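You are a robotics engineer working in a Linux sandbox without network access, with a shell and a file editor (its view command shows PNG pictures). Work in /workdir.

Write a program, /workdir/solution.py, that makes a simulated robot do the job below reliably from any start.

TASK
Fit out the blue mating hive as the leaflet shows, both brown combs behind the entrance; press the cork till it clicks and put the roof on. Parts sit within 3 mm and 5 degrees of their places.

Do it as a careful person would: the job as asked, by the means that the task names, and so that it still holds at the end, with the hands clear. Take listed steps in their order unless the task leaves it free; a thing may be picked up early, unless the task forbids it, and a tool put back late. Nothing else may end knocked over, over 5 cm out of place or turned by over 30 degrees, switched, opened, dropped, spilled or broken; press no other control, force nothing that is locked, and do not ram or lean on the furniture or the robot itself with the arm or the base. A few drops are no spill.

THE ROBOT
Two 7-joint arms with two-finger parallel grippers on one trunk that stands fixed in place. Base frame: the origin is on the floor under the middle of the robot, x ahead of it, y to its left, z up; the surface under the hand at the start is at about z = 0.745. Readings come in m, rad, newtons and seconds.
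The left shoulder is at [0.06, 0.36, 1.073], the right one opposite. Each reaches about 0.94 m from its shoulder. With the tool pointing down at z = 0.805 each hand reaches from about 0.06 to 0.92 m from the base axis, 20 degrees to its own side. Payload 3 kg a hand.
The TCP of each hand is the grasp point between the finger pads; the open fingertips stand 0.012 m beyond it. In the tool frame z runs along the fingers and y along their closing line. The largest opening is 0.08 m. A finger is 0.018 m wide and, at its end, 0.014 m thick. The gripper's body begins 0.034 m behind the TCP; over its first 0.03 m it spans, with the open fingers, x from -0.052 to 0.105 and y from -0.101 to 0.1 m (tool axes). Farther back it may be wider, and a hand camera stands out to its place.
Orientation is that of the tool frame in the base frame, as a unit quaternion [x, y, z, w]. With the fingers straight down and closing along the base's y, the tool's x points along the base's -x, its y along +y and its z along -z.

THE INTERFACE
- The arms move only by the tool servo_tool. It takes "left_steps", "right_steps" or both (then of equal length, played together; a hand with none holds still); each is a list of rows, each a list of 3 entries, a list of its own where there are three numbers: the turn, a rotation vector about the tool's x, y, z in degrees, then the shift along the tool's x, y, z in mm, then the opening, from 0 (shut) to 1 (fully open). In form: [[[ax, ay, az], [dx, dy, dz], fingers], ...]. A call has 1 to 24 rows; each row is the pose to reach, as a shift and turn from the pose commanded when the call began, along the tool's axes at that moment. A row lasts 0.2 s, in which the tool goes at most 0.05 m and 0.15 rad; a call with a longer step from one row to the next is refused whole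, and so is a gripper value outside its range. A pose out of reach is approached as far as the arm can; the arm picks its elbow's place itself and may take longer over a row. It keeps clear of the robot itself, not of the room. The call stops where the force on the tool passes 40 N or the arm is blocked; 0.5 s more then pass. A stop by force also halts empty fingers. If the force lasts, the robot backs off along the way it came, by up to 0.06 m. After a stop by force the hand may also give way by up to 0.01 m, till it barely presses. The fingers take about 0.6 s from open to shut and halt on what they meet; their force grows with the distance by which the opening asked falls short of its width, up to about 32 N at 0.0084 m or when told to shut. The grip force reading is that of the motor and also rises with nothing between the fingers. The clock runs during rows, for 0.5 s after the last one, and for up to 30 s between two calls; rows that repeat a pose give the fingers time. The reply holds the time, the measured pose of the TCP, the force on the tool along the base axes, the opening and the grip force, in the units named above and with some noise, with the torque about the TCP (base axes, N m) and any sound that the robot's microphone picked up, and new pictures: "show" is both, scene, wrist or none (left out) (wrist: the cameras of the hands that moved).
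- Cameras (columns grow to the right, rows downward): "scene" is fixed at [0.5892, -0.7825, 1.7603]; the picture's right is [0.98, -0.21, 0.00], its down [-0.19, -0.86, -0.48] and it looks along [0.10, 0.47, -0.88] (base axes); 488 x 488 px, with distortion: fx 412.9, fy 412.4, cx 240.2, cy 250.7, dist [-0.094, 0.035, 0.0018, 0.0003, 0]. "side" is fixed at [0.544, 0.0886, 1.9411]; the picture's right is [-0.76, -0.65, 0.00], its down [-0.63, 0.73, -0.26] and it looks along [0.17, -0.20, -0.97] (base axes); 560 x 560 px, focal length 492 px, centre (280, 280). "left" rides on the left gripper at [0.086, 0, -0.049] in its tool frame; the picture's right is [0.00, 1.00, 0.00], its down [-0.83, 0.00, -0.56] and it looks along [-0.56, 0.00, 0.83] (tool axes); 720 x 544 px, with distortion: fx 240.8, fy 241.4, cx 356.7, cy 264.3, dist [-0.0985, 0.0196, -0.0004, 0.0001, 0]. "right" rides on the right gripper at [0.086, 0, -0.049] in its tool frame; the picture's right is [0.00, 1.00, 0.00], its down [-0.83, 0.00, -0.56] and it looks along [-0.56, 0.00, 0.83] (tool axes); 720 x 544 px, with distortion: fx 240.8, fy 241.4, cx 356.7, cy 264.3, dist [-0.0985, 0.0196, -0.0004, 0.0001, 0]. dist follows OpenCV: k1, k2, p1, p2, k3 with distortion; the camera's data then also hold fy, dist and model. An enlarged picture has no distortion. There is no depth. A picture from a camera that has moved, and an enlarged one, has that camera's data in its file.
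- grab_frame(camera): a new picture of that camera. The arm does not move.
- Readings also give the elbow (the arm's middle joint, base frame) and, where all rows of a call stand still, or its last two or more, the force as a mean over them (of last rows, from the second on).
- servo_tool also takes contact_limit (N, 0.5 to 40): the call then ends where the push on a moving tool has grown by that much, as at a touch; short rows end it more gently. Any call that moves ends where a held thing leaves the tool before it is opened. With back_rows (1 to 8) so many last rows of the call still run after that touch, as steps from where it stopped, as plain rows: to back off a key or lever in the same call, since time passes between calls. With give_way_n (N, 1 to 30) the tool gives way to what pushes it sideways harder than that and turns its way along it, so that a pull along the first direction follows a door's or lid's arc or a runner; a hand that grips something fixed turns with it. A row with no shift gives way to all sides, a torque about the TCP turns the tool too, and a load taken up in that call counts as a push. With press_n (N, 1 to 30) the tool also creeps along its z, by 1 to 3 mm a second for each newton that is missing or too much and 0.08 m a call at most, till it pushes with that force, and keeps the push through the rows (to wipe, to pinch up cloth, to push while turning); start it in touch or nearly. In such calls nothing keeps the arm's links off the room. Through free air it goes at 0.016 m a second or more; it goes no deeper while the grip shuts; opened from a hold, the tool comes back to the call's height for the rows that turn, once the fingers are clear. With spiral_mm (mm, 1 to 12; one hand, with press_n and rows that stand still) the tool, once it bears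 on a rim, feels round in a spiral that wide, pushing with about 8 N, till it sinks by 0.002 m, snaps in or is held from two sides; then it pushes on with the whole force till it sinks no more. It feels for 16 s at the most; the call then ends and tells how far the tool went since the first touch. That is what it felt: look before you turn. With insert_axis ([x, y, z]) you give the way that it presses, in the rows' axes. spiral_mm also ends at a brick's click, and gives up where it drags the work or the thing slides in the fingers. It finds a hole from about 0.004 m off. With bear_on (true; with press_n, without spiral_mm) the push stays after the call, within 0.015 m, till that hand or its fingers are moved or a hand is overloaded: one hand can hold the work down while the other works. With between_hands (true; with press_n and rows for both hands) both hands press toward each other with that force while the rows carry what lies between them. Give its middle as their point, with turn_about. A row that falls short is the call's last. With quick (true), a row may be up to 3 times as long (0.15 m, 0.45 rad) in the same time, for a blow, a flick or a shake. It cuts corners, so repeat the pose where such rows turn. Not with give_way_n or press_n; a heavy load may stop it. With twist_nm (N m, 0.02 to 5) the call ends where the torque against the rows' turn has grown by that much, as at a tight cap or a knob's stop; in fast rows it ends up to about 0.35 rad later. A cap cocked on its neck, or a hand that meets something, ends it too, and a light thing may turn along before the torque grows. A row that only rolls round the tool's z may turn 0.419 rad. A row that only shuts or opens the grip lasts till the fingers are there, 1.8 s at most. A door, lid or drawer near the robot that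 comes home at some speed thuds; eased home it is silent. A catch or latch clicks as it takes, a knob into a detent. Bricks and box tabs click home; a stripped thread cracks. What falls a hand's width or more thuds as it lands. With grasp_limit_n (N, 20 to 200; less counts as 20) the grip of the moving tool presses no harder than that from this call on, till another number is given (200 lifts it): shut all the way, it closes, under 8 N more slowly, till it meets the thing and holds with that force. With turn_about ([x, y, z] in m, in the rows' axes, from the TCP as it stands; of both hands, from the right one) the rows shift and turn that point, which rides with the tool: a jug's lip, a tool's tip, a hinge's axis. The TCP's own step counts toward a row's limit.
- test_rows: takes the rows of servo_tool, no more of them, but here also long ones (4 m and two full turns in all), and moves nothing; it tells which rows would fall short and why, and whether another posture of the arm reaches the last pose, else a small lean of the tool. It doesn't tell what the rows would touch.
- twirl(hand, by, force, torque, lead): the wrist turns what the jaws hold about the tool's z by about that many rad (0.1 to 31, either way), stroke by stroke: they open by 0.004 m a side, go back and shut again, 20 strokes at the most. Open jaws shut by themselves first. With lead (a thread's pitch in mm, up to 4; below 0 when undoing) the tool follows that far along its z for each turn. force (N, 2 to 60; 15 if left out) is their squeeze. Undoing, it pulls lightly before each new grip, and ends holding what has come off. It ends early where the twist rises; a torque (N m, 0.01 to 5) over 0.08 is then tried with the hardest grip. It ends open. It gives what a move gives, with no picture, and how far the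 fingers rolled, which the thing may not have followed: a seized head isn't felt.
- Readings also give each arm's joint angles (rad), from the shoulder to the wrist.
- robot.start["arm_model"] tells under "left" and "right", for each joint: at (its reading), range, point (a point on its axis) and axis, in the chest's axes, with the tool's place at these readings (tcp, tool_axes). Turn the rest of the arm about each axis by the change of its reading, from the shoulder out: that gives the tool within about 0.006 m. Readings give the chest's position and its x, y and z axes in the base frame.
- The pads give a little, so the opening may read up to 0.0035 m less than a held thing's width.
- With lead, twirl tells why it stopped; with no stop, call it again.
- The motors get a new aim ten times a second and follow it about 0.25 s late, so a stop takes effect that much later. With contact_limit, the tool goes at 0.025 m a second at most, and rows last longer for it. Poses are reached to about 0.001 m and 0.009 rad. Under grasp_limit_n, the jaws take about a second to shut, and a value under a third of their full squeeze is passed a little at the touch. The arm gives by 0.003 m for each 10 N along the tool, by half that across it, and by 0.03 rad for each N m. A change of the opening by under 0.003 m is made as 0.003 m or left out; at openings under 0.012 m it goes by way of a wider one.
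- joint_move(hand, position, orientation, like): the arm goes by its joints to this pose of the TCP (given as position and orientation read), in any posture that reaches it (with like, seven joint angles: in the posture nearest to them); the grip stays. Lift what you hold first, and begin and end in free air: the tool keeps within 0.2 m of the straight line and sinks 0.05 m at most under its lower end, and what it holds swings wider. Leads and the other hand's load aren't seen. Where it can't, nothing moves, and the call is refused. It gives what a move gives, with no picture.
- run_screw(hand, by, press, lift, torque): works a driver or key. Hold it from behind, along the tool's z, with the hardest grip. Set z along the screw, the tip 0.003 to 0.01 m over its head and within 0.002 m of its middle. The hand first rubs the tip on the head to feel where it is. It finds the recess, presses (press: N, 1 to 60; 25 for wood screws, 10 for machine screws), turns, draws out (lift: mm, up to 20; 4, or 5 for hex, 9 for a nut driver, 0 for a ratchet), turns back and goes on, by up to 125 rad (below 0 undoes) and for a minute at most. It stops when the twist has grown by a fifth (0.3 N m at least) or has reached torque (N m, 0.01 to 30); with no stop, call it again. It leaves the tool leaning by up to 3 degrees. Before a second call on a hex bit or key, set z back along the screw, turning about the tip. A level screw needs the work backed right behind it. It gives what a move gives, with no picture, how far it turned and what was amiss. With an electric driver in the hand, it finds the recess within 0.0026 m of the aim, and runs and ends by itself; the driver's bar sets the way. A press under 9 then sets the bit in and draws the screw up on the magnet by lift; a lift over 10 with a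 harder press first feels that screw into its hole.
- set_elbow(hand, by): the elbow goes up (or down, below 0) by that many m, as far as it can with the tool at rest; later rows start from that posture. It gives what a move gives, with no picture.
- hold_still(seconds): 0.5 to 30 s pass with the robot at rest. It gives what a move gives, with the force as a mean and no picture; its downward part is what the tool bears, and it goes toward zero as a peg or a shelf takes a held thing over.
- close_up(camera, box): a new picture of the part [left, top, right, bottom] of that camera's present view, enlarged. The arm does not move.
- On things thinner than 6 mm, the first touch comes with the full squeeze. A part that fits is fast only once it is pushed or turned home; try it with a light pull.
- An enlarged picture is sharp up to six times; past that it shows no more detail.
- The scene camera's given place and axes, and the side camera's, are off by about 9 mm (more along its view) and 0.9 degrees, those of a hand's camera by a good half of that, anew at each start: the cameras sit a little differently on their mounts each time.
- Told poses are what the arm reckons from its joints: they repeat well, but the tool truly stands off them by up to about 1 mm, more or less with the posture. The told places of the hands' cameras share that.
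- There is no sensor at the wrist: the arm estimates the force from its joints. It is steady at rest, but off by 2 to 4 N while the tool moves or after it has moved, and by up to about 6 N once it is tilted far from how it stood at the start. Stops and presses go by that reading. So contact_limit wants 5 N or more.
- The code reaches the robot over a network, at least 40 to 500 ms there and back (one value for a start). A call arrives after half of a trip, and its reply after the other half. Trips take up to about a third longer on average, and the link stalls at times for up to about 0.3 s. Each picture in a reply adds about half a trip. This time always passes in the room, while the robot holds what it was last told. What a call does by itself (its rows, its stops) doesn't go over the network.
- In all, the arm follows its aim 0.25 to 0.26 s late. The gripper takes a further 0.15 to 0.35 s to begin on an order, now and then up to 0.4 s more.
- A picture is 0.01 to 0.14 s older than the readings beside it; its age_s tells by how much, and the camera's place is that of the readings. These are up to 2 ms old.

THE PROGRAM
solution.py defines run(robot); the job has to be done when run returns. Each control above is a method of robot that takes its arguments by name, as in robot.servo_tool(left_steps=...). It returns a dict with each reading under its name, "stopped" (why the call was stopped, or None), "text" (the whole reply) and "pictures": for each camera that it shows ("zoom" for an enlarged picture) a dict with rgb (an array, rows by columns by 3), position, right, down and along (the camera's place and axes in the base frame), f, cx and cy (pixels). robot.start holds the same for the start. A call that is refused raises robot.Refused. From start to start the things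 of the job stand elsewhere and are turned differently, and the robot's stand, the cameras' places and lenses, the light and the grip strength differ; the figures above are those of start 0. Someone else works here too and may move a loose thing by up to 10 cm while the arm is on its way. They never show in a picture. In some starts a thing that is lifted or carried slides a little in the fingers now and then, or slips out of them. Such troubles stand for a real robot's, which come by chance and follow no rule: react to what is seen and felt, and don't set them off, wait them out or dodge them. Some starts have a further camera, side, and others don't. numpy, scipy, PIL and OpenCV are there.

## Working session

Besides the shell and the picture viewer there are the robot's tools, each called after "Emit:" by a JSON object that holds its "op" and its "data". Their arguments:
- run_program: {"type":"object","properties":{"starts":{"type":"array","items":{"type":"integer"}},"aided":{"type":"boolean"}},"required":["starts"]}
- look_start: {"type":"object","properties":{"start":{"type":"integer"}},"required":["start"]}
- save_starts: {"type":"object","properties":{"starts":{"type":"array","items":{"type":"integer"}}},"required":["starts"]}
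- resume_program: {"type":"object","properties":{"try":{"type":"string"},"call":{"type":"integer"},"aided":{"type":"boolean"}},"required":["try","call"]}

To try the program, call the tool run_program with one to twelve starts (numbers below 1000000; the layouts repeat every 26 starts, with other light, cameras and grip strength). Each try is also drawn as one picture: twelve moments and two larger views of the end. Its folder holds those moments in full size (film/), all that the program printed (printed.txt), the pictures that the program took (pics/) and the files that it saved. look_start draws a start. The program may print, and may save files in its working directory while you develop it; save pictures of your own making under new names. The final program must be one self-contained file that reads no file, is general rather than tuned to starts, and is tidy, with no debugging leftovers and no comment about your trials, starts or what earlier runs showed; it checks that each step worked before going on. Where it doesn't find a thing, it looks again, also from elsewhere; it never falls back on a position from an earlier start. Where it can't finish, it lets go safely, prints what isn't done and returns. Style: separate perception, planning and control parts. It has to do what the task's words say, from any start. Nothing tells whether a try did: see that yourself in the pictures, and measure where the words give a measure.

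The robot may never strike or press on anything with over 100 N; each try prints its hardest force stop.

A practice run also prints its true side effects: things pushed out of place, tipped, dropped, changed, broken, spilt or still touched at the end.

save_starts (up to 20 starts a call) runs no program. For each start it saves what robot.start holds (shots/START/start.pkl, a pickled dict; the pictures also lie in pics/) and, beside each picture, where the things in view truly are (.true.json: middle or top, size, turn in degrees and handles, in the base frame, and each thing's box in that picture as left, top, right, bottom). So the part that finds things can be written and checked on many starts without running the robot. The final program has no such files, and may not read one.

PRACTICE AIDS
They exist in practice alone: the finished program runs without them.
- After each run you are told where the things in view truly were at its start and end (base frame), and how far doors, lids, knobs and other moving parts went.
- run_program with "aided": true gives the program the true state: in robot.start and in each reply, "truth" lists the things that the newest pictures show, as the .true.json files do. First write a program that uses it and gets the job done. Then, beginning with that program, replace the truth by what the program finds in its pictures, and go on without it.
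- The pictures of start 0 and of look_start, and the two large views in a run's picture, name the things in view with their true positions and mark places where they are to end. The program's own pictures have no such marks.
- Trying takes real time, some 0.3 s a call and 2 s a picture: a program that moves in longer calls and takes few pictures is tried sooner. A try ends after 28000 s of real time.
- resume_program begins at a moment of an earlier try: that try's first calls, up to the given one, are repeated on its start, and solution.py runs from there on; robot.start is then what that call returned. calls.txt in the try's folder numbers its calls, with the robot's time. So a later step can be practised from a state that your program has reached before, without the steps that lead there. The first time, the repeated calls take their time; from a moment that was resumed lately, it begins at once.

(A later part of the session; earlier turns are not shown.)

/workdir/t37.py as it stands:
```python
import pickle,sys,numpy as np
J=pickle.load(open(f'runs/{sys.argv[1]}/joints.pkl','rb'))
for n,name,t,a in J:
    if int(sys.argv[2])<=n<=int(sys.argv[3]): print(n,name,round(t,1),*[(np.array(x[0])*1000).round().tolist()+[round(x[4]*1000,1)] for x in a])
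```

```bash
cd /workdir; cat src/g1_room.py; cat t_log.py; cat t52.py
```

```text
# ======================================================================================
# Planning, part 2: room to move and places to look from
# ======================================================================================

EASY_SPAN = 0.775       # up to this far from its shoulder, a hand can point straight down
HAND_ROOM = 35 * MM     # between a travelling hand and the highest thing
LOAD_ROOM = 18 * MM     # a part is carried low, so that it has not far to fall
INWARD = 0.11           # and this far behind the front of the known table top, so that it would land on it


class Relief:
    """The height of what stands on the table, on a millimetre grid."""
    CORNER, SIZE = np.array([0.3, -1.0]), np.array([900, 1800])

    def __init__(self, bodies):
        self.heights, self.widened, self.rooms = np.full(self.SIZE, TABLE, np.float32), {}, {}
        for body in bodies:
            for piece in body.solid.pieces:
                self.add(piece, body.pose)

    def cells(self, points):
        return np.clip(np.rint((points[..., :2] - self.CORNER) / MM).astype(int), 0, self.SIZE - 1)

    def add(self, piece, at):
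        cells = self.cells(apply(at, piece.points))
        window = tuple(slice(low, high + 1) for low, high in zip(cells.min(0), cells.max(0)))
        grid = np.stack(np.mgrid[window], axis=-1) * MM + self.CORNER
        normals = piece.normals @ at[:3, :3].T
        under = normals[:, 2] < -1e-6
        levels = ((piece.offsets + normals @ at[:3, 3] - grid @ normals[:, :2].T)
                  / np.where(under, normals[:, 2], np.maximum(normals[:, 2], 1e-6)))
        top, bottom = levels[..., ~under].min(2), levels[..., under].max(2)
        self.heights[window] = np.maximum(self.heights[window], np.where(top >= bottom, top, 0))

    def under(self, points, margin_mm=0, sign=1):
        """The greatest height (times the sign) within a margin of each point."""
        if (margin_mm, sign) not in self.widened:
            shape = cv2.MORPH_ELLIPSE if margin_mm < 10 else cv2.MORPH_RECT
            kernel = cv2.getStructuringElement(shape, (2 * margin_mm + 1,) * 2)
            self.widened[margin_mm, sign] = cv2.dilate(sign * self.heights, kernel)
        cells = self.cells(points)
        return self.widened[margin_mm, sign][cells[..., 0], cells[..., 1]]

    def rise(self, frames, points, margin_mm):
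        """How far each frame has to go up for its points to be clear."""
        placed = apply_all(frames, points)
        return (self.under(placed, margin_mm) - placed[..., 2]).max(1)

    def gripper_rise(self, tools, opening, margin_mm):
        fingers = self.rise(tools, finger_solid(round(opening / MM)).skin(3 * MM), margin_mm)
        return np.maximum(fingers, self.rise(tools, PALM.skin(11 * MM), margin_mm + 4) + 1 * MM) + margin_mm * MM / 2

    def hides(self, eyes, target):
        """From which of these points the target can't be seen."""
        sight = target + np.linspace(0.06, 1, 40)[:, None, None] * (eyes - target)
        return (self.under(sight) > sight[..., 2]).any(0)

    def room(self, points, height):
        """How far each point lies from anything that is higher than this."""
        if height not in self.rooms:
            clear = (self.heights <= TABLE + height).astype(np.uint8)
            self.rooms[height] = cv2.distanceTransform(clear, cv2.DIST_L2, 5) * MM
        cells = self.cells(points)
        return self.rooms[height][cells[..., 0], cells[..., 1]]

    def crowding(self, points):
        """How much of the table around each point is taken up by things that stand higher than the boards."""
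        taken = np.argwhere(self.heights[::4, ::4] > TABLE + 2 * BOARD) * 4 * MM + self.CORNER
        spread = np.linalg.norm(points[..., None, :2] - taken, axis=-1) / (45 * MM)
        return np.exp(-spread ** 2 / 2).sum(-1) * (4 / 45) ** 2 / (2 * np.pi)


def poses_at(turn, spots):
    poses = np.tile(turn, (len(spots), 1, 1))
    poses[:, :3, 3] += spots
    return poses


def remoteness(arms, points):
    """A cost for points that grows toward the end of these arms' reach."""
    return sum(ramp(arm.chain.span(points), 0.68, 0.88) for arm in arms)


def awkwardness(relief, arm, points):
    """A cost for places to take a thing from."""
    return (3 * ramp(relief.room(points, 2 * BOARD), 0.12, 0) + 12 * relief.crowding(points)
            + 2 * remoteness([arm], points) + 40 * np.maximum(arm.chain.span(points) - EASY_SPAN + 0.02, 0))


def scattered(spots, costs, count=4):
    """The indices of the best spots that lie well apart."""
    for _ in range(count):
        if np.isfinite(costs).any():
            yield costs.argmin()
            costs = np.where(np.linalg.norm(spots - spots[costs.argmin()], axis=1) < 70 * MM, np.inf, costs)


def level_poses(world, relief, arms, solid, turn):
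    """Poses of a thing, turned like this, on some of the roomiest level spots; with the cost of each spot."""
    spots = world.table_spots()
    spots[:, 2] = relief.under(spots)
    spots = spots[spots[:, 2] < TABLE + BOARD + 2 * MM]
    costs = (2 * remoteness(arms, spots) + 3 * ramp(relief.room(spots, 2 * BOARD), 0.14, 0)
             + 2 * ramp(world.overhang(spots), -0.06, 0))
    poses = poses_at(set_down(solid, pose(turn) @ shift(*-solid.centre), 0), spots)
    footprints = apply_all(poses, solid.skin(solid.radius / 5))
    level = ((relief.under(footprints, 12).max(1) < spots[:, 2] + 1.5 * MM)
             & (-relief.under(footprints, 12, -1).max(1) > spots[:, 2] - 1.5 * MM))
    return [(poses[k], costs[k]) for k in scattered(spots, np.where(level, costs, np.inf))]


def safe_level(arm, tools, ceiling):
    """The height that the TCP has to keep for the gripper, turned like these, and its load to pass over everything."""
    def reach_down(points):
        return float((np.array(tools)[:, 2, 3] - apply_all(np.array(tools), points)[..., 2].min(1)).max())
    hand = reach_down(np.vstack([PALM.points, finger_solid(round(max(arm.width, arm.opening) / MM)).points]))
    return ceiling + max(hand + HAND_ROOM, reach_down(arm.held.corners) + LOAD_ROOM if arm.held else 0)


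def at_least(tool, level):
    return moved(tool, EZ * max(level - tool[2, 3], 0))


def bent_inward(world, chain, way):
    """A way that bends off the table's front edge, as far as the arm allows."""
    line_x = world.table_spots()[:, 0].min() + INWARD

    def bent(depth, share):
        tool = way(share)
        return moved(tool, EX * np.clip(line_x - tool[0, 3], 0, depth * np.sin(np.pi * share).clip(0) ** 0.8))

    for depth in np.array([0.3, 0.15]) * distance(way(0), way(1)):
        tools = np.array([bent(depth, share) for share in np.linspace(0.1, 0.9, 9)])
        if depth > 15 * MM and chain.reaches(tools, spare=30 * MM).all() and np.isfinite(chain.strain(tools)).all():
            return functools.partial(bent, depth)
    return way


def viewpoint(arm, target, heading, height, ceiling, relief=None, slant=0.4):
    """A tool pose in reach from which the camera sees the target, as nearly as may be from that side and height."""
    tools, costs = [], []
    for turn, ahead, aside, scale in itertools.product(np.arange(-180, 180, 20) * DEG, (0, -0.25, 0.3),
                                                       (0, -0.45, 0.45, -0.9, 0.9), (1, 1.4, 1.9)):
        eye = target + rot(EZ, heading + turn) @ np.array([-slant - ahead, aside, 1]) * height * scale
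        tools.append(tool_pose(eye, heading + turn) @ shift(*-CAMERA_ON_TOOL[:3, 3]))
        costs.append(abs(turn) * 1.5 + abs(ahead) * 2 + abs(aside) * 1.5 + (scale - 1) * 2)
    tools, costs = np.array(tools), np.array(costs)
    tools[:, 2, 3] = np.maximum(tools[:, 2, 3], safe_level(arm, tools[:1], ceiling))
    if relief:
        costs += 3 * relief.hides(apply_all(tools, CAMERA_ON_TOOL[None, :3, 3])[:, 0], target)
    if arm.held:
        eye = CAMERA_ON_TOOL[:3, 3]
        sights = np.einsum("nij,ni->nj", tools[:, :3, :3], target - tools[:, :3, 3]) - eye
        costs += 5 * (cast(eye, unit(sights), [arm.held])[3] >= 0)
    costs += arm.chain.strain(tools) / 2 + np.where(tools[:, 0, 3] < 0.4, np.inf, 0)
    ranked = np.argsort(costs)[:min(np.isfinite(costs).sum(), 60)]
    return next(iter(tools[ranked[arm.chain.reaches(tools[ranked])]]), None) if len(ranked) else None


def watches(tool, target):
    """Whether the camera has this point well in view from a distance."""
    seen = apply(inverse(tool @ CAMERA_ON_TOOL), target)
    return 0.33 < seen[2] < 0.6 and abs(seen[0]) < 0.5 * seen[2] and -0.6 * seen[2] < seen[1] < 0.1 * seen[2]


def watching_pose(arm, target, facing, ceiling):
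    """A pose on the arm's own side from which it sees the target from low down, best along the facing line."""
    tools, costs = [], []
    for azimuth, way in itertools.product(np.arange(60, 131, 10) * DEG, (0.35, 0.42)):
        heading = np.copysign(azimuth, arm.chain.shoulder[1]) + np.pi
        sight = rot(EZ, heading) @ EX
        tool = tool_pose(np.r_[(target - way * sight)[:2], 0], heading, sight - EZ)
        tools.append(at_least(tool, safe_level(arm, [tool], ceiling + 50 * MM)))
        costs.append(abs(azimuth - 100 * DEG) + 5 * way - 2 * abs(sight @ facing))
    tools = np.array(tools)
    own_side = np.sign(arm.chain.shoulder[1]) * tools[:, 1, 3] > -0.15
    costs = np.where(arm.chain.reaches(tools) & own_side & (tools[:, 0, 3] > 0.45), costs, np.inf)
    return tools[costs.argmin()] if np.isfinite(costs.min()) else None


def in_the_way(other, start, goal):
    """Whether an idle arm stands near, or on the wrong side of, the working hand's way."""
    way = np.linspace(start[:3, 3], goal[:3, 3], 12) - other.aim[:3, 3]
    side = np.sign(other.chain.shoulder[1])
    return np.linalg.norm(way[:, :2], axis=1).min() < 0.26 or (side * way[:, 1]).max() > -0.15


def parking_pose(arm):
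    return tool_pose(arm.chain.shoulder + (0.56, np.copysign(0.26, arm.chain.shoulder[1]), 0.04), 0)
# ---- development tail: logs fits and saves overlays
import pickle,time,os,traceback
from PIL import Image
np.set_printoptions(suppress=True,linewidth=170,precision=2)
_J=[];_T0=time.time();_N=[0];_LOG=[];_JOB=[None];_TRUTH={}
_NAMES={'hive':'mating hive body','frame board':'frame board','roof board':'hive roof board','feeder':'hive feeder','fondant':'bee fondant','excluder':'queen excluder','gate':'entrance gate','inner cover':'inner cover','cell holder':'queen cell holder','cork':'feed hole cork','roof':'hive roof','brown':'brown comb frame','yellow':'yellow foundation frame'}
_MSG=[];_print=print
def print(*a,**k):
    _print(*a,**k)
    if not str(a[0]).startswith(('[',' ')):_MSG.append(str(a[0])[:70])
def _p(*a): print(f'[{_N[0]} {time.time()-_T0:.0f}s]',*a,flush=True)
def _d(a,b,frame=None):
    R=np.eye(3) if frame is None else frame[:3,:3]
    return f'{((a[:3,3]-b[:3,3])@R*1000).round(1)} {(rotvec(a[:3,:3]@b[:3,:3].T)@R/DEG).round(1)}'
def _tr(name,T):
    r=_TRUTH.get(_NAMES[name if name in _NAMES else name.split()[0]])
    if not r: return ''
    m=apply(T,KINDS[name].solid.centre);t=min(r,key=lambda t:norm(m-t['centre']))
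    return f" true{((m-t['centre'])*1000).round(1)} tilt {tilt_of(T)/DEG:.0f}/{t['tilt']}"
def _draw(tag,views,bodies,others):
    for k,view in enumerate(views):
        im=view.rgb.copy();n=0
        for b in bodies:
            s=outline(b,view,[o for o in list(bodies)+list(others) if o is not b and o.name!=b.name],700)
            if not len(s.local): continue
            px=view.project(apply(b.pose,s.local));off,w,tt=find_edges(view,px,s,3);w=w*tt;n+=len(px)
            for p,o,ww in zip(px,off,w):
                cv2.circle(im,tuple(int(round(a*16)) for a in (p-0.5)),14,(0,255,0) if abs(o)<1.5 and ww>0.3 else (255,0,255),-1,cv2.LINE_AA,4)
        if n or len(views)<3: Image.fromarray(im).save(f'o{view.number:03d}_{tag.replace(" ","")}.jpg',quality=85)
class _Spy:
    def __init__(s,r): s._r=r;s.start=r.start;s.Refused=r.Refused
    def __getattr__(s,n):
        f=getattr(s._r,n)
        def g(**k):
            r=f(**k);_N[0]+=1
            if 'left_position' in r:_J.append((_N[0],n,r['time_s'],[(r[s+'_position'],r[s+'_orientation'],r[s+'_joint angles'],r[s+'_elbow'],r[s+'_width']) for s in('left','right')]))
            if r.get('truth'):
                tr=r['truth'];names={t['name'] for t in tr}
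                for nm in names:_TRUTH[nm]=[t for t in tr if t['name']==nm]
            extra=[l for l in r['text'].split('\n') if 'joints allow' not in l and not l.startswith(('time_s','left_','right_','chest','Picture','picture','truth'))and l.strip()]
            if n=='servo_tool' and (r['stopped'] or extra):
                side='left' if 'left_steps' in k else 'right'
                _p('   reply',r['stopped'],' | '.join(extra)[:260],'F',np.array(r[side+'_ft_force']),'z %.1f'%(r[side+'_position'][2]*1000))
            return r
        return g
_look=Arm.look
def _look2(self,*a,**k):
    v=_look(self,*a,**k);v.number=_N[0];w=_JOB[0].world
    _LOG.append(dict(n=_N[0],side=self.side,rgb=cv2.imencode('.png',v.rgb)[1],position=v.told[:3,3],right=v.told[:3,0],down=v.told[:3,1],along=v.told[:3,2],f=v.focal,cx=v.centre[0],cy=v.centre[1],width=self.width,mount=self.mount.error.copy(),other=[(a.tool,a.width,a.held and (a.held.name,a.held.pose)) for a in _JOB[0].mover.arms if a is not self][0],held=self.held and (self.held.name,self.held.pose),world={n:b.pose for n,b in w.bodies.items()},bases=dict(w.bases),truth=dict(_TRUTH)))
    return v
Arm.look=_look2
_fit=fit;_LAST=[None]
def fit(e,*a,**k):
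    _fit(e,*a,**k)
    if _LAST[0] is None:_LAST[0]=e[0]
_follow=follow;_fit_near=fit_near;_NEAR=[]
def fit_near(*a):
    _NEAR.append(_fit_near(*a));return _NEAR[-1]
def follow(world,name,views):
    old=world[name].pose;_NEAR.clear();r=_follow(world,name,views);e=_NEAR[0]
    _p('follow',name,r,f'{e.support:.2f}/{e.expected_worth:.0f} a{e.assent:.2f}',_d(e.body.pose,old,old),_tr(name,e.body.pose))
    if len(views)<4:_draw('f'+name,views,[e.body],world.whole(name)[1])
    return r
_locate=locate
def locate(world,name,views,*a):
    r=_locate(world,name,views,*a)
    _p('locate',name,f'{r:.2f}',world.bases.get(name,''),(world[name].middle*1000).round() if r else '',f'yaw {yaw_of(world[name].pose)/DEG:.0f}' if r else '',_tr(name,world[name].pose) if r else '')
    if r and views[0].number>25:_draw('l'+name,views,[world[name]],world.without(name))
    return r
_fit_load=fit_load
def fit_load(load,tool,views,others):
    e=_fit_load(load,tool,views,others);_p('load',load.name,f'{e.support:.2f}/{e.expected_worth:.0f}',_d(e.body.pose,load.pose,tool),_tr(load.name,e.body.pose))
    _draw('h'+load.name,views,[e.body],others);return e
_pin=pin
def pin(view,body,others):
    _LAST[0]=None;r=_pin(view,body,others);_p('pin',f'{_LAST[0].support:.2f}',(view.mount.error[:3]/MM).round(1),(view.mount.error[3:]/DEG).round(2));return r
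_share=colour_share
def colour_share(body,views,others,*a):
    r=_share(body,views,others,*a)
    if a:_p('share',body.name,f'{r:.2f}')
    return r
_fit_seated=fit_seated
def fit_seated(world,name,where,views):
    e=_fit_seated(world,name,where,views)
    if e:
        g=min(twins_of(name,world.goal(where)),key=lambda t:angle_between(t,e.body.pose));w,a=offset_of(name,e.body.pose,g)
        _p('SEAT',name,f'{e.support:.2f}/{e.expected_worth:.0f} off {w/MM:.1f}mm {a/DEG:.1f}deg',_d(e.body.pose,g,g),_tr(name,e.body.pose));_draw('s'+name,views,[e.body],world.without(name))
    return e
def _wrap(cls,name,before=None,after=None):
    f=getattr(cls,name)
    def g(self,*a,**k):
        if before:_p(name,before(self,*a))
        r=f(self,*a,**k)
        if after:_p(name,'->',after(self,r,*a))
        return r
    setattr(cls,name,g)
def _leg(l):
    if l is None: return 'NONE'
    t=l.start@l.grasp.hold;e=_JOB[0].world.goal(l.where)@l.grasp.hold
    return f'{l.arm.side[0]} c={l.cost:.1f} w={l.grasp.width/MM:.0f} tcp={(l.grasp.hold[:3,3]/MM).round().astype(int).tolist()} lean={lean_of(t)/DEG:.0f} hd={heading_of(t)/DEG:.0f} to {l.where.base} lean={lean_of(e)/DEG:.0f} hd={heading_of(e)/DEG:.0f}'
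_wrap(Planner,'from_table',after=lambda s,r,*a:_leg(r));_wrap(Planner,'from_hand',after=lambda s,r,*a:_leg(r))
_wrap(Scout,'calibrate',after=lambda s,r,arm,*a:f'{arm.side} {r} {(arm.mount.error[:3]*1000).round(1)} {(arm.mount.error[3:]/DEG).round(2)}'+_tr('hive',s.world['hive'].pose))
_wrap(Hands,'grip',after=lambda s,r,arm,*a:f'width {arm.width/MM:.1f} F {arm.force}')
_wrap(Hands,'insert',after=lambda s,r,arm,where,side:f'{r} above seat {_d(arm.load.pose,s.world.goal(where),s.world.goal(where))} F {arm.force}')
_wrap(Arm,'unwind',before=lambda a,t:f'{a.side} {a.joints}',after=lambda a,r,t:f'{a.joints}')
_wrap(Hands,'slide',before=lambda s,n,l:_leg(l)+f' {l.where.seat[:2,3]} {yaw_of(l.where.seat)/DEG:.0f}')
_wrap(Hands,'stroke',before=lambda s,a,t,n,w,f:f'{n} {w/MM} lean {lean_of(t)/DEG:.0f}');_wrap(Hands,'drag',before=lambda s,n:n);_wrap(Hands,'put_aside',before=lambda s,a:a.held.name)
_wrap(Hands,'press',after=lambda s,r,*a:[a.clicked for a in s.mover.arms]);_wrap(Hands,'draw_out',before=lambda s,n,l:f'c={l.cost:.1f} w={l.grasp.width/MM:.0f} lean={lean_of(l.start@l.grasp.hold)/DEG:.0f} hd={heading_of(l.start@l.grasp.hold)/DEG:.0f}')
_wrap(Hands,'shove',before=lambda s,n,v:f'{v.arm.side[0]} c={v.cost:.1f} o={v.opening} at {(v.tool[:3,3]*1000).round()} lean {lean_of(v.tool)/DEG:.0f} hd {heading_of(v.tool)/DEG:.0f} way {(v.way*1000).round()}')
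_SNAPS={}
def _snap(job,name):
    w=job.world
    if name not in _SNAPS:
        st={k:v for k,v in job.mover.arms[0].robot.start.items() if k in('arm_model','chest axes','chest position')}
        st['pictures']={a.side:{k:(v.shape if k=='rgb' else v) for k,v in a.lens.items()} for a in job.mover.arms}
        _SNAPS[name]=dict(n=_N[0],start=st,poses={n:b.pose for n,b in w.bodies.items()},bases=dict(w.bases),unsure=set(w.unsure),table=w.table,done=list(job.done),
          arms=[dict(error=a.mount.error.copy(),aim=a.aim,opening=a.opening,reply={k:v for k,v in a.reply.items() if k.startswith(a.side)}) for a in job.mover.arms])
        pickle.dump(_SNAPS,open('snaps.pkl','wb'))
    return '=========== '+name+' '+' '.join(str(a.joints[:3].round(1)) for a in job.mover.arms)
_wrap(Job,"step",before=_snap)
_init=Job.__init__
def _init2(self,robot):_init(self,robot);_JOB[0]=self
Job.__init__=_init2
_run=run
def run(robot):
    try:_run(_Spy(robot))
    except Exception: print(traceback.format_exc())
    finally:
        print(' '*3000+'|'.join(m for m in _MSG)[-400:]); pickle.dump(_LOG,open('log.pkl','wb'));pickle.dump(_J,open('joints.pkl','wb'));_p('end')
from dev import *
from multiprocessing import Pool
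import re
def one(run):
    rng=np.random.default_rng(0)
    files=[int(m[1]) for f in sorted(os.listdir('runs/'+run)) if (m:=re.match(r'o(\d+)_fhive\.jpg',f))]
    out=[];ref=None
    for lo in range(0,480,120):
        part=[f for f in files if lo<=f<lo+120]
        if not part: continue
        V,ms=runlog(run,lo,lo+119)
        for n in part:
            v=V[n];w=v.world;covered='inner cover' in w.bases
            if not covered: ref=w['hive'].pose
            if not covered and rng.random()>0.2: continue
            if covered and not alike('hive',ref,w['hive'].pose,0.02,0.2): continue
            if covered:
                # restore the hive to its pose before the cover, keeping the cover where it was seen
                cov=w['inner cover'].pose;w.put('hive',ref)
                if distance(cov,w['inner cover'].pose)<0.002 or np.linalg.norm((inverse(ref)@cov)[:2,3])<0.002:w.put('inner cover',cov)
            at=w['hive'].pose;row=[run[-2:],n,covered]
            a=rng.uniform(0,7);off=at@shift(2*MM*np.cos(a),2*MM*np.sin(a))@pose(rot(EZ,rng.normal(0,.5)*DEG))
            w.put('hive',off)
            e=Estimate(body_of('hive',off),leeway_of('hive'));t=time.time();fit([e],[v],w.without('hive'),(6,4,2,1,.6,.5));t1=time.time()
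            f=fit_near(w,'hive',off,[v]);t2=time.time()
            seen=apply(inverse(at),v.on_level(v.size/2,HIVE_TOP))
            for x in(e,f):row+=[x.support,x.assent,x.expected_worth,norm(apply(x.body.pose,seen)-apply(at,seen))/MM,angle_between(x.body.pose,at)/DEG]
            out.append(row+[t1-t,t2-t1]);v.__dict__.pop('slopes',None)
        del V
    return out
if __name__=='__main__':
    runs=[f'039_start{s}' for s in(50,51,53,55,56,58,59,61)]+[f'037_start{s}' for s in(25,39,41,42,47)]
    with Pool(2) as p:R=sum(p.map(one,runs,1),[])
    for c in(False,True):
        r=np.array([x[3:] for x in R if x[2]==c],float);print('covered',c,len(r),'time',r[:,-2:].mean(0))
        for k,lab in enumerate(['support','assent','worth','err mm','err deg']):print('  ',lab,'old',np.percentile(r[:,k],[0,5,25,50,75,95,100]).round(2),'new',np.percentile(r[:,5+k],[0,5,25,50,75,95,100]).round(2))
    for x in R:
        if x[9]<0.45 or x[11]>2.5:print(x[:3],np.round(x[3:13],2))
```

```bash
cd /workdir; cat ed.py; cat src/c_fitting.py
```

```text
def sub(p,a,b,n=1):
    p=p if '/' in p or p.startswith(('t_','dev')) else __import__('glob').glob(f'/workdir/src/{p}_*.py')[0]
    s=open(p).read();assert s.count(a)>=1,(p,a);open(p,'w').write(s.replace(a,b) if n==0 else s.replace(a,b,n))
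def cut(p,a,b,new):
    p=p if '/' in p or p.startswith(('t_','dev')) else __import__('glob').glob(f'/workdir/src/{p}_*.py')[0]
    s=open(p).read();i=s.index(a);j=s.index(b,i+1) if b else len(s);open(p,'w').write(s[:i]+new+s[j:])
# ======================================================================================
# Perception, part 1: colours, camera views and fitting solids to the edges in pictures
# ======================================================================================

LONG_EDGE = 40      # pixels past which more of the same straight edge tells little more


def ramp(value, start, end):
    return np.clip((value - start) / (end - start), 0, 1)


def likeness(material, rgb):
    """How much (0 to 1) each pixel looks like the material."""
    colour = COLOURS[material]
    hsv = cv2.cvtColor(np.asarray(rgb, np.float32).reshape(-1, 1, 3), cv2.COLOR_RGB2HSV).reshape(rgb.shape)
    off = np.abs((hsv[..., 0] - colour.hue + 180) % 360 - 180)
    return (ramp(off, colour.spread * 1.3, colour.spread * 0.8) * ramp(hsv[..., 1], *colour.saturation)
            * ramp(hsv[..., 2], *colour.brightness))


class Mount:
    """How a camera truly sits, against its told place: a shift and a turn in its own axes."""

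    def __init__(self, shift_doubt, turn_doubt):
        self.error = np.zeros(6)
        self.doubt = np.r_[shift_doubt, [turn_doubt] * 3]

    @property
    def correction(self):
        return pose(rot(self.error[3:]), self.error[:3])


class View:
    """A picture with its camera, and the robot's own parts that may stand in it."""

    def __init__(self, picture, mount):
        self.rgb = np.asarray(picture["rgb"])[..., :3]
        left, _, right = np.linalg.svd(np.column_stack([picture[axis] for axis in ("right", "down", "along")]))
        self.told = pose(left @ right, picture["position"])
        self.focal = float(picture["f"])
        self.centre = np.array([picture["cx"], picture["cy"]], float)
        self.size = np.array(self.rgb.shape[1::-1])
        if picture.get("dist") is not None:
            lens = np.array([[self.focal, 0, self.centre[0] - 0.5],
                             [0, picture.get("fy", self.focal), self.centre[1] - 0.5], [0, 0, 1]])
            plain = lens.copy()
            plain[1, 1] = self.focal
            self.rgb = cv2.undistort(self.rgb, lens, np.asarray(picture["dist"], float), None, plain)
        self.smooth = cv2.GaussianBlur(self.rgb.astype(np.float32), (0, 0), 0.8)
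        self.mount, self.robot_parts = mount, []

    def slopes(self):
        """The brightness slopes (to the right, downward) in each pixel's most telling colour, evened for noise."""
        root = np.sqrt(self.smooth + 20)
        both = np.stack([cv2.Sobel(root, cv2.CV_32F, *order) * 3 for order in ((1, 0), (0, 1))], axis=-1)
        return np.take_along_axis(both, (both ** 2).sum(3).argmax(2)[..., None, None], 2)[:, :, 0]

    def grain(self):
        """The slope that noise and wood grain alone make in this picture."""
        return float(np.percentile(np.linalg.norm(self.slopes[::3, ::3], axis=2), 35))

    def edges(self):
        """The pixels that lie on edges, a step along the edge from each, and how plain they are."""
        whole = (self.slopes * 10).astype(np.int16)
        least = 15 + 15 * self.grain
        rows, columns = np.nonzero(cv2.Canny(whole[..., 0].copy(), whole[..., 1].copy(), least, least, L2gradient=True))
        slopes = self.slopes[rows, columns]
        plainness = ramp(np.linalg.norm(slopes, axis=1), 1.5 + 1.5 * self.grain, 10 + 3 * self.grain)
        return np.column_stack([columns, rows]) + 0.5, unit(slopes[:, ::-1] * (-1, 1)), plainness

    @property
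    def camera(self):
        return self.told @ self.mount.correction

    def project(self, points):
        local = apply(inverse(self.camera), points)
        return self.focal * local[..., :2] / np.maximum(local[..., 2:], 1e-3) + self.centre

    def rays(self, pixels):
        flat = (np.asarray(pixels, float) - self.centre) / self.focal
        return unit(np.concatenate([flat, np.ones(flat.shape[:-1] + (1,))], axis=-1)) @ self.camera[:3, :3].T

    def on_level(self, pixels, height):
        rays, origin = self.rays(pixels), self.camera[:3, 3]
        return origin + rays * (height - origin[2]) / np.minimum(rays[..., 2:], -1e-3)

    def hits(self, pixels, body, others):
        """What these pixels should show, as cast gives it; the body has the index 0."""
        around = [other for other in (*others, *self.robot_parts) if other.name != body.name]
        return cast(self.camera[:3, 3], self.rays(pixels), [body, *around])

    def inside(self, pixels, margin=0):
        return np.all((pixels > margin) & (pixels < self.size - margin), axis=-1)

    def sample(self, image, pixels):
        grid = (pixels.reshape(-1, 1, 2) - 0.5).astype(np.float32)
        values = [cv2.remap(image, part, None, cv2.INTER_LINEAR, borderMode=cv2.BORDER_REPLICATE)
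                  for part in np.array_split(grid, len(grid) // 30000 + 1)]
        return np.concatenate(values).reshape(pixels.shape[:-1] + image.shape[2:])

    def covered(self, bodies, counts):
        """The pixels on and just around those pieces of the bodies that count."""
        mask = np.zeros(self.size[::-1], np.uint8)
        for body in bodies:
            for piece in body.solid.pieces:
                points = apply(body.pose, piece.points)
                if counts(piece, points):
                    pixels = np.clip(self.project(points), -3000, 3000).astype(np.int32)
                    cv2.fillConvexPoly(mask, cv2.convexHull(pixels), 1)
        return cv2.dilate(mask, np.ones((7, 7))) > 0

    def pixel_size(self, point):
        return max(apply(inverse(self.camera), point)[2], 0.02) / self.focal


@dataclass
class Outline:
    """Points on those edges of a body that a view should show."""
    local: np.ndarray        # in the body's frame
    normal: np.ndarray       # across the edge, in the picture
    materials: np.ndarray    # on the edge's two sides
    worth: np.ndarray        # pixels of edge that each point stands for; fewer on long edges and faint ones

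    def select(self, chosen):
        return Outline(*(values[chosen] for values in vars(self).values()))


def outline(body, view, others, count=350):
    solid, eye = body.solid, view.camera[:3, 3]
    ends = solid.points[solid.edge_ends]
    facing = np.einsum("esk,ek->es", solid.edge_normals, apply(inverse(body.pose), eye) - ends.mean(1)) > 0
    gentle = (solid.edge_normals[:, 0] * solid.edge_normals[:, 1]).sum(1) > 0.9
    ahead = (apply(inverse(view.camera) @ body.pose, ends)[..., 2] > 0.01).all(1)
    edges = np.flatnonzero(np.where(gentle, facing[:, 0] != facing[:, 1], facing.any(1)) & ahead)
    tips = view.project(apply(body.pose, ends[edges]))
    lengths = np.minimum(np.linalg.norm(tips[:, 1] - tips[:, 0], axis=1), 3000)
    counts = np.where(lengths < 3, 0, np.ceil(lengths / max(4.0, lengths.sum() / (3 * count)))).astype(int)
    which = np.repeat(np.arange(len(edges)), counts)
    share = (np.arange(len(which)) - np.repeat(np.cumsum(counts) - counts, counts) + 0.5) / counts[which]
    edge = edges[which]
    local = ends[edge, 0] + share[:, None] * (ends[edge, 1] - ends[edge, 0])
    normal = unit(tips[which, 1] - tips[which, 0]) @ np.array([[0.0, 1], [-1, 0]])
    points = apply(body.pose, local)
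    pixels = view.project(points)
    seen = view.inside(pixels, 4)
    local, normal, which, points, pixels = (x[seen] for x in (local, normal, which, points, pixels))

    sides = np.concatenate([pixels - 0.3 * normal, pixels + 0.3 * normal])
    hits = view.hits(sides, body, others)
    length, face, material, owner = (x.reshape(2, len(pixels), *x.shape[1:]).swapaxes(0, 1) for x in hits)
    behind = np.minimum(length, 9.0) - np.linalg.norm(points - eye, axis=1)[:, None]
    slack = 0.6 * MM + 2 * view.pixel_size(body.middle)
    own, unhidden = owner == 0, behind > -slack
    visible = own.any(1) & unhidden.any(1) & (own | unhidden).all(1)
    real = ((material[:, 0] != material[:, 1]) | ((face[:, 0] * face[:, 1]).sum(1) < 0.9)
            | (behind.max(1) > 2 * slack))
    clear = (material != "robot").all(1)
    shown = visible & real & clear
    worth = lengths[which] / counts[which]
    worth /= 1 + np.bincount(which, worth * shown)[which] / LONG_EDGE
    return Outline(local, normal, material, worth * np.where(material[:, 0] == material[:, 1], 0.4, 1)).select(shown)


def find_edges(view, pixels, shape, reach):
    """For each expected edge: how far off (px) the likeliest edge lies, how plain it is, and how right its colours."""
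    steps = np.arange(-int(reach) - 4, int(reach) + 5)
    along = shape.normal @ np.array([[0.0, 1], [-1, 0]])
    grid = pixels[:, None] + steps[:, None] * shape.normal[:, None]
    profile = sum(view.sample(view.smooth, grid + side * along[:, None]) for side in (-1.5, 0, 1.5)) / 3
    slope = np.linalg.norm(profile[:, 2:] - profile[:, :-2], axis=2) / 2
    contrast = slope / np.sqrt(profile[:, 1:-1].max(2) + 20) * 12
    peak = (slope[:, 2:-2] >= slope[:, 1:-3]) & (slope[:, 2:-2] > slope[:, 3:-1])
    strength = np.where(peak & view.inside(grid[:, 3:-3], 2), contrast[:, 2:-2], 0)
    plainness, tint = ramp(strength, 0.5 + 1.2 * view.grain, 3 + 2.5 * view.grain), np.ones(strength.shape)
    for material in COLOURS.keys() & set(shape.materials.ravel()):
        rows = np.flatnonzero((shape.materials == material).any(1))
        like, expected = likeness(material, profile[rows]), shape.materials[rows] == material
        before, after = np.maximum(like[:, :-6], like[:, 1:-5]), np.maximum(like[:, 5:-1], like[:, 6:])
        for side, seen in enumerate((before, after)):
            tint[rows] *= np.where(expected[:, side, None], 0.1 + 0.9 * ramp(seen, 0, 0.5),
                                   1 - 0.7 * ramp(seen, 0.5, 1) * COLOURS[material].stands_out)
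    score = plainness * tint * np.minimum(strength, 25) ** 0.4 * np.exp(-0.5 * (steps[3:-3] / (0.7 * reach)) ** 2)
    rows, best = np.arange(len(pixels)), score.argmax(1)
    left, middle, right = (slope[rows, best + k] for k in (1, 2, 3))
    fraction = np.clip(0.5 * (left - right) / np.minimum(left - 2 * middle + right, -1e-6), -0.5, 0.5)
    return steps[best + 3] + fraction, plainness[rows, best], tint[rows, best]


@dataclass
class Estimate:
    """A body being fitted: the pose expected of it and how far it may stand off that (shift, turn)."""
    body: Body
    doubt: np.ndarray
    axes: np.ndarray = field(default_factory=lambda: np.eye(3))
    pivot: np.ndarray = None        # the body's point that the shift refers to; its middle if none is given
    expected_worth: float = 0.0     # of its edges in the views
    found_worth: float = 0.0
    bare_worth: float = 0.0         # the same, whatever the colours beside the edges

    def __post_init__(self):
        self.expected = self.body.pose.copy()
        self.body = self.body.at(self.body.pose.copy())
        self.pivot = self.body.solid.centre if self.pivot is None else self.pivot

    @property
    def centre(self):
        return apply(self.body.pose, self.pivot)

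    @property
    def support(self):
        """How well the views bear it out, from 0 to 1."""
        return self.found_worth / (self.expected_worth + 10)

    @property
    def assent(self):
        """Like support, for a pose known beforehand: there a full outline also counts in light that spoils colours."""
        return max(self.support, 0.58 * self.bare_worth / (self.expected_worth + 10))


def doubt(xy_mm, z_mm, tilt_deg, yaw_deg):
    return np.array([xy_mm * MM, xy_mm * MM, z_mm * MM, tilt_deg * DEG, tilt_deg * DEG, yaw_deg * DEG])


def edge_equations(view, estimate, shape, targets):
    """Residuals (px) of outline points against found edges, with derivatives by body pose and camera mount."""
    camera, points = view.camera, apply(estimate.body.pose, shape.local)
    local = apply(inverse(camera), points)
    residual = ((view.project(points) - targets) * shape.normal).sum(1)
    flat = local[:, :2] / local[:, 2:]
    by_local = np.column_stack([shape.normal, -(shape.normal * flat).sum(1)]) * view.focal / local[:, 2:]
    by_point = by_local @ camera[:3, :3].T
    by_body = np.hstack([by_point, np.cross(points - estimate.centre, by_point)])
    return residual, by_body, -np.hstack([by_local, np.cross(local, by_local)])


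def fit(estimates, views, others=(), reaches_mm=(4, 2, 1, 0.6), mounts=(), count=350):
    """Move the bodies (and the given camera mounts) till their edges lie on those in the views."""
    size = 6 * (len(estimates) + len(mounts))
    for reach_mm in reaches_mm:
        matches = []
        for index, estimate in enumerate(estimates):
            body = estimate.body
            for view in views:
                shape = outline(body, view, others, count)
                if len(shape.local):
                    reach = float(np.clip(reach_mm * MM / view.pixel_size(body.middle), 2.5, 60))
                    pixels = view.project(apply(body.pose, shape.local))
                    offset, *weights = find_edges(view, pixels, shape, reach)
                    matches.append((index, view, shape, pixels + offset[:, None] * shape.normal, *weights, reach))
        for tolerance in (0.6, 0.4, 0.3, 0.25):
            normal, gradient = np.zeros((size, size)), np.zeros(size)
            for index, view, shape, targets, plainness, tint, reach in matches:
                residual, by_body, by_mount = edge_equations(view, estimates[index], shape, targets)
                jacobian = np.zeros((len(residual), size))
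                jacobian[:, 6 * index:6 * index + 6] = by_body
                if view.mount in mounts:
                    at = 6 * (len(estimates) + list(mounts).index(view.mount))
                    jacobian[:, at:at + 6] = by_mount
                scale = max(tolerance * reach, 0.8)
                weights = plainness * tint * shape.worth / (1 + (residual / scale) ** 2) ** 2 / (2.5 * scale) ** 2
                normal += jacobian.T @ (jacobian * weights[:, None])
                gradient += jacobian.T @ (residual * weights)
            for index, estimate in enumerate(estimates):
                block, axes = slice(6 * index, 6 * index + 6), np.kron(np.eye(2), estimate.axes)
                stiffness = axes @ np.diag(estimate.doubt ** -2.0) @ axes.T
                off = np.r_[estimate.centre - apply(estimate.expected, estimate.pivot),
                            rotvec(estimate.body.pose[:3, :3] @ estimate.expected[:3, :3].T)]
                normal[block, block] += stiffness
                gradient[block] += stiffness @ off
            for index, mount in enumerate(mounts, len(estimates)):
                block = slice(6 * index, 6 * index + 6)
                normal[block, block] += np.diag(mount.doubt ** -2.0)
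                gradient[block] += mount.error / mount.doubt ** 2
            step = -np.linalg.solve(normal, gradient).reshape(-1, 6)
            for estimate, change in zip(estimates, step):
                centre = estimate.centre
                estimate.body.pose = pose(rot(change[3:]), centre + change[:3]) @ shift(*-centre) @ estimate.body.pose
            for mount, change in zip(mounts, step[len(estimates):]):
                mount.error = mount.error + change
    for estimate in estimates:
        estimate.expected_worth = estimate.found_worth = estimate.bare_worth = 0.0
    for index, view, shape, targets, plainness, tint, _ in matches:
        estimate = estimates[index]
        residual = edge_equations(view, estimate, shape, targets)[0]
        close = np.abs(residual) < max(1.3, 0.55 * MM / view.pixel_size(estimate.body.middle))
        estimate.expected_worth += shape.worth.sum()
        estimate.found_worth += (shape.worth * plainness * tint)[close].sum()
        estimate.bare_worth += (shape.worth * plainness)[close].sum()
```

```bash
cd /workdir; diff /tmp/src_bak6/e_world.py src/e_world.py | head -120; grep -h "would meet the other arm" runs/0*/printed.txt | cut -c1-260 | sort | uniq -c | sort -rn | head -8; grep -l "would meet the other arm" runs/0*/printed.txt
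```

```text
30a31,36
>     def whole(self, name):
>         """A thing as one body with the parts that are fitted into it, and all the other things."""
>         names, back = [name, *self.riders(name) * (name == "hive")], inverse(self[name].pose)
>         solid = Solid(piece.at(back @ self[part].pose) for part in names for piece in self[part].solid.pieces)
>         return Body(name, solid, self[name].pose), self.without(*names)
> 
84a91,100
> def fit_near(world, name, at, views):
>     """The best fit of a known thing close to a pose."""
>     (body, others), fits = world.whole(name), []
>     for reaches in ((2, 1.5, 1, 0.6, 0.5), (6, 4, 2, 1, 0.6, 0.5)):
>         fits.append(Estimate(body.at(upright(*at[:2, 3], TABLE, yaw_of(at)) if KINDS[name].on_table else at),
>                              leeway_of(name)))
>         fit(fits[-1:], views, others, reaches)
>     return max(fits, key=lambda estimate: estimate.found_worth)
> 
> 
86c102
<     """The best fit of a thing anywhere in the views, judged with the parts that sit in it; or None."""
---
>     """The best fit of a thing anywhere in the views, judged with the parts that are fitted into it; or None."""
88,91c104,106
<     if found and world.riders(name):
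<         laden = world.copy()
<         laden.put(name, found.body.pose)
<         fit([found], views, laden.without(name), (3, 1.5, 0.8, 0.6))
---
>     if found and name == "hive" and world.riders(name):
>         poses = (*hints, found.body.pose, found.body.pose @ pose(rot(EZ, np.pi)))
>         return max((fit_near(world, name, at, views) for at in poses), key=lambda e: e.found_worth * e.support)
110c125
<     if not best or best.support < strictness * KINDS[name].least_support:
---
>     if not best or best.support < strictness * KINDS[name].least_support or trespasses(best.body, world.without()):
123,126c138
<     at = world[name].pose
<     expected = upright(*at[:2, 3], TABLE, yaw_of(at)) if KINDS[name].on_table else at
<     near = Estimate(body_of(name, expected), leeway_of(name))
<     fit([near], views, world.without(name), (6, 4, 2, 1, 0.6, 0.5))
---
>     near = fit_near(world, name, world[name].pose, views)
131c143
<         if (far and far.support > max(near.support + 0.1, KINDS[name].least_support)
---
>         if (far and far.support > max(near.assent + 0.1, KINDS[name].least_support)
133c145,146
<             world.put(name, far.body.pose)
---
>             if not KINDS[name].on_table or alike(name, far.body.pose, near.body.pose, 0.15, 60 * DEG):
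>                 world.put(name, far.body.pose)
135c148
<     if near.support >= FAIR_SUPPORT:
---
>     if near.assent >= FAIR_SUPPORT:
137c150
<     return near.support >= FAIR_SUPPORT
---
>     return near.assent >= FAIR_SUPPORT
155c168
<         if estimate.support >= FAIR_SUPPORT and (there or estimate.found_worth > LEAST_WORTH):
---
>         if estimate.assent >= FAIR_SUPPORT and (there or estimate.found_worth > LEAST_WORTH):
208c221
<     return estimate.support >= FAIR_SUPPORT
---
>     return estimate.assent >= FAIR_SUPPORT
215,216c228,231
<     for swing, slide in itertools.product((0, -8, 8, -18, 18, -30, 30), (0, 7)):
<         guess = moved(tool @ pose(rot(EY, swing * DEG)) @ in_hand, -EZ * slide * MM)
---
>     swings = [moved(tool @ pose(rot(EY, swing * DEG)) @ in_hand, -EZ * slide * MM)
>               for swing, slide in itertools.product((0, -8, 8, -18, 18, -30, 30), (0, 7))]
>     slides = [tool @ shift(*way * 7 * MM) @ in_hand for way in (EX, -EX, EZ, -EZ)]
>     for guess in swings + slides:
      1 [137 1317s]    reply None right hand out of reach, approached as far as the arm can: row 1 (row 1: the arm would meet the other arm; short by 0.005 m and 0.0 rad) F [ 0.9 -0.6 -0.8] z 972.3
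      1 [136 1315s]    reply None right hand out of reach, approached as far as the arm can: row 1 (row 1: the arm would meet the other arm; short by 0.005 m and 0.0 rad) F [ 0.9 -0.5 -0.8] z 972.3
      1 [135 1312s]    reply None right hand out of reach, approached as far as the arm can: row 1 (row 1: the arm would meet the other arm; short by 0.005 m and 0.0 rad) F [ 1.  -0.7 -0.7] z 972.3
      1 [134 1310s]    reply None right hand out of reach, approached as far as the arm can: row 1 (row 1: the arm would meet the other arm; short by 0.005 m and 0.0 rad) F [ 0.9 -0.6 -0.9] z 972.3
      1 [133 1306s]    reply None right hand out of reach, approached as far as the arm can: row 1 (row 1: the arm would meet the other arm; short by 0.005 m and 0.0 rad) F [ 0.9 -0.5 -0.7] z 972.3
      1 [132 1303s]    reply None right hand out of reach, approached as far as the arm can: row 1 (row 1: the arm would meet the other arm; short by 0.005 m and 0.0 rad) F [ 0.9 -0.4 -0.9] z 972.3
      1 [131 1301s]    reply None right hand out of reach, approached as far as the arm can: row 1 (row 1: the arm would meet the other arm; short by 0.005 m and 0.0 rad) F [ 0.7 -0.5 -0.8] z 972.3
      1 [130 1297s]    reply None right hand out of reach, approached as far as the arm can: row 1 (row 1: the arm would meet the other arm; short by 0.005 m and 0.0 rad) F [ 0.7 -0.5 -0.7] z 972.3
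runs/039_start52/printed.txt
```

```bash
cd /workdir; grep -n -m1 -B14 -A8 "would meet the other arm" runs/039_start52/printed.txt | cut -c1-240; python3 t37.py 039_start52 96 110 2>&1 | cut -c1-220 | head -40
```

```text
52-[100 1085s] locate feeder 0.57  [ 670. -669.  770.] yaw -77 
53-[100 1109s] from_table -> r c=13.8 w=3 tcp=[-6, 45, 83] lean=45 hd=103 to None lean=45 hd=90
54-[102 1129s] follow feeder True 0.52/349 a0.55 [-0.6 -0.2  0.9] [ 0.1  0.1 -0.1] 
55-[104 1136s] follow feeder True 0.60/357 a0.60 [ 0.3  1.1 -0.1] [ 0.3  0.5 -0. ] 
56-feeder: the jaws missed the feeder
57-[113 1155s] locate feeder 0.61  [ 676. -681.  770.] yaw 108 
58-[119 1174s] locate feeder 0.55  [ 676. -681.  770.] yaw 107 
59-[119 1175s] from_table -> NONE
60-[119 1177s] drag feeder
61-[119 1177s] draw_out c=4.6 w=4 lean=30 hd=93
62-[121 1184s] follow feeder True 0.63/339 a0.63 [-0.6  0.1 -0.9] [ 0.  -0.7 -0.2] 
63-[123 1188s] follow feeder True 0.67/373 a0.67 [ 0.5 -0.4  0.1] [-0.   0.1  0.2] 
64-[125 1193s] grip -> width 2.2 F [ 1.3 -1.6  0.8]
65-[126 1199s] put_aside feeder
66:[128 1245s]    reply None right hand out of reach, approached as far as the arm can: row 6 (row 6: the arm would meet the other arm; short by 0.004 m and 0.0 rad) F [ 0.9 -0.8 -0.5] z 972.4
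67-feeder: the right arm did not get there: out of reach
68-[128 1275s] from_hand -> NONE
69-[128 1275s] put_aside feeder
70-[129 1294s]    reply None right hand out of reach, approached as far as the arm can: row 1 (row 1: the arm would meet the other arm; short by 0.005 m and 0.0 rad) F [ 0.9 -0.4 -0.9] z 972.3
71-feeder: the right arm did not get there: out of reach
72-[129 1294s] put_aside feeder
73-[130 1297s]    reply None right hand out of reach, approached as far as the arm can: row 1 (row 1: the arm would meet the other arm; short by 0.005 m and 0.0 rad) F [ 0.7 -0.5 -0.7] z 972.3
74-feeder: the right arm did not get there: out of reach
97 servo_tool 364.1 [686.0, 34.0, 976.0, 80.0] [618.0, -643.0, 897.0, 63.2]
99 servo_tool 368.4 [685.0, 34.0, 977.0, 80.0] [672.0, -725.0, 896.0, 63.2]
101 servo_tool 390.8 [686.0, 35.0, 976.0, 80.0] [612.0, -617.0, 894.0, 13.0]
103 servo_tool 396.5 [686.0, 34.0, 976.0, 80.0] [611.0, -617.0, 797.0, 13.0]
105 servo_tool 400.2 [686.0, 34.0, 977.0, 80.0] [616.0, -638.0, 777.0, 13.0]
106 servo_tool 401.2 [686.0, 34.0, 977.0, 80.0] [616.0, -638.0, 777.0, 0.0]
107 servo_tool 402.4 [686.0, 34.0, 977.0, 80.0] [616.0, -638.0, 777.0, 13.0]
108 servo_tool 404.8 [686.0, 34.0, 976.0, 80.0] [612.0, -618.0, 892.0, 13.0]
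109 servo_tool 410.3 [686.0, 34.0, 976.0, 80.0] [675.0, -689.0, 900.0, 13.0]
110 servo_tool 411.6 [686.0, 34.0, 977.0, 80.0] [678.0, -692.0, 897.0, 13.0]
```

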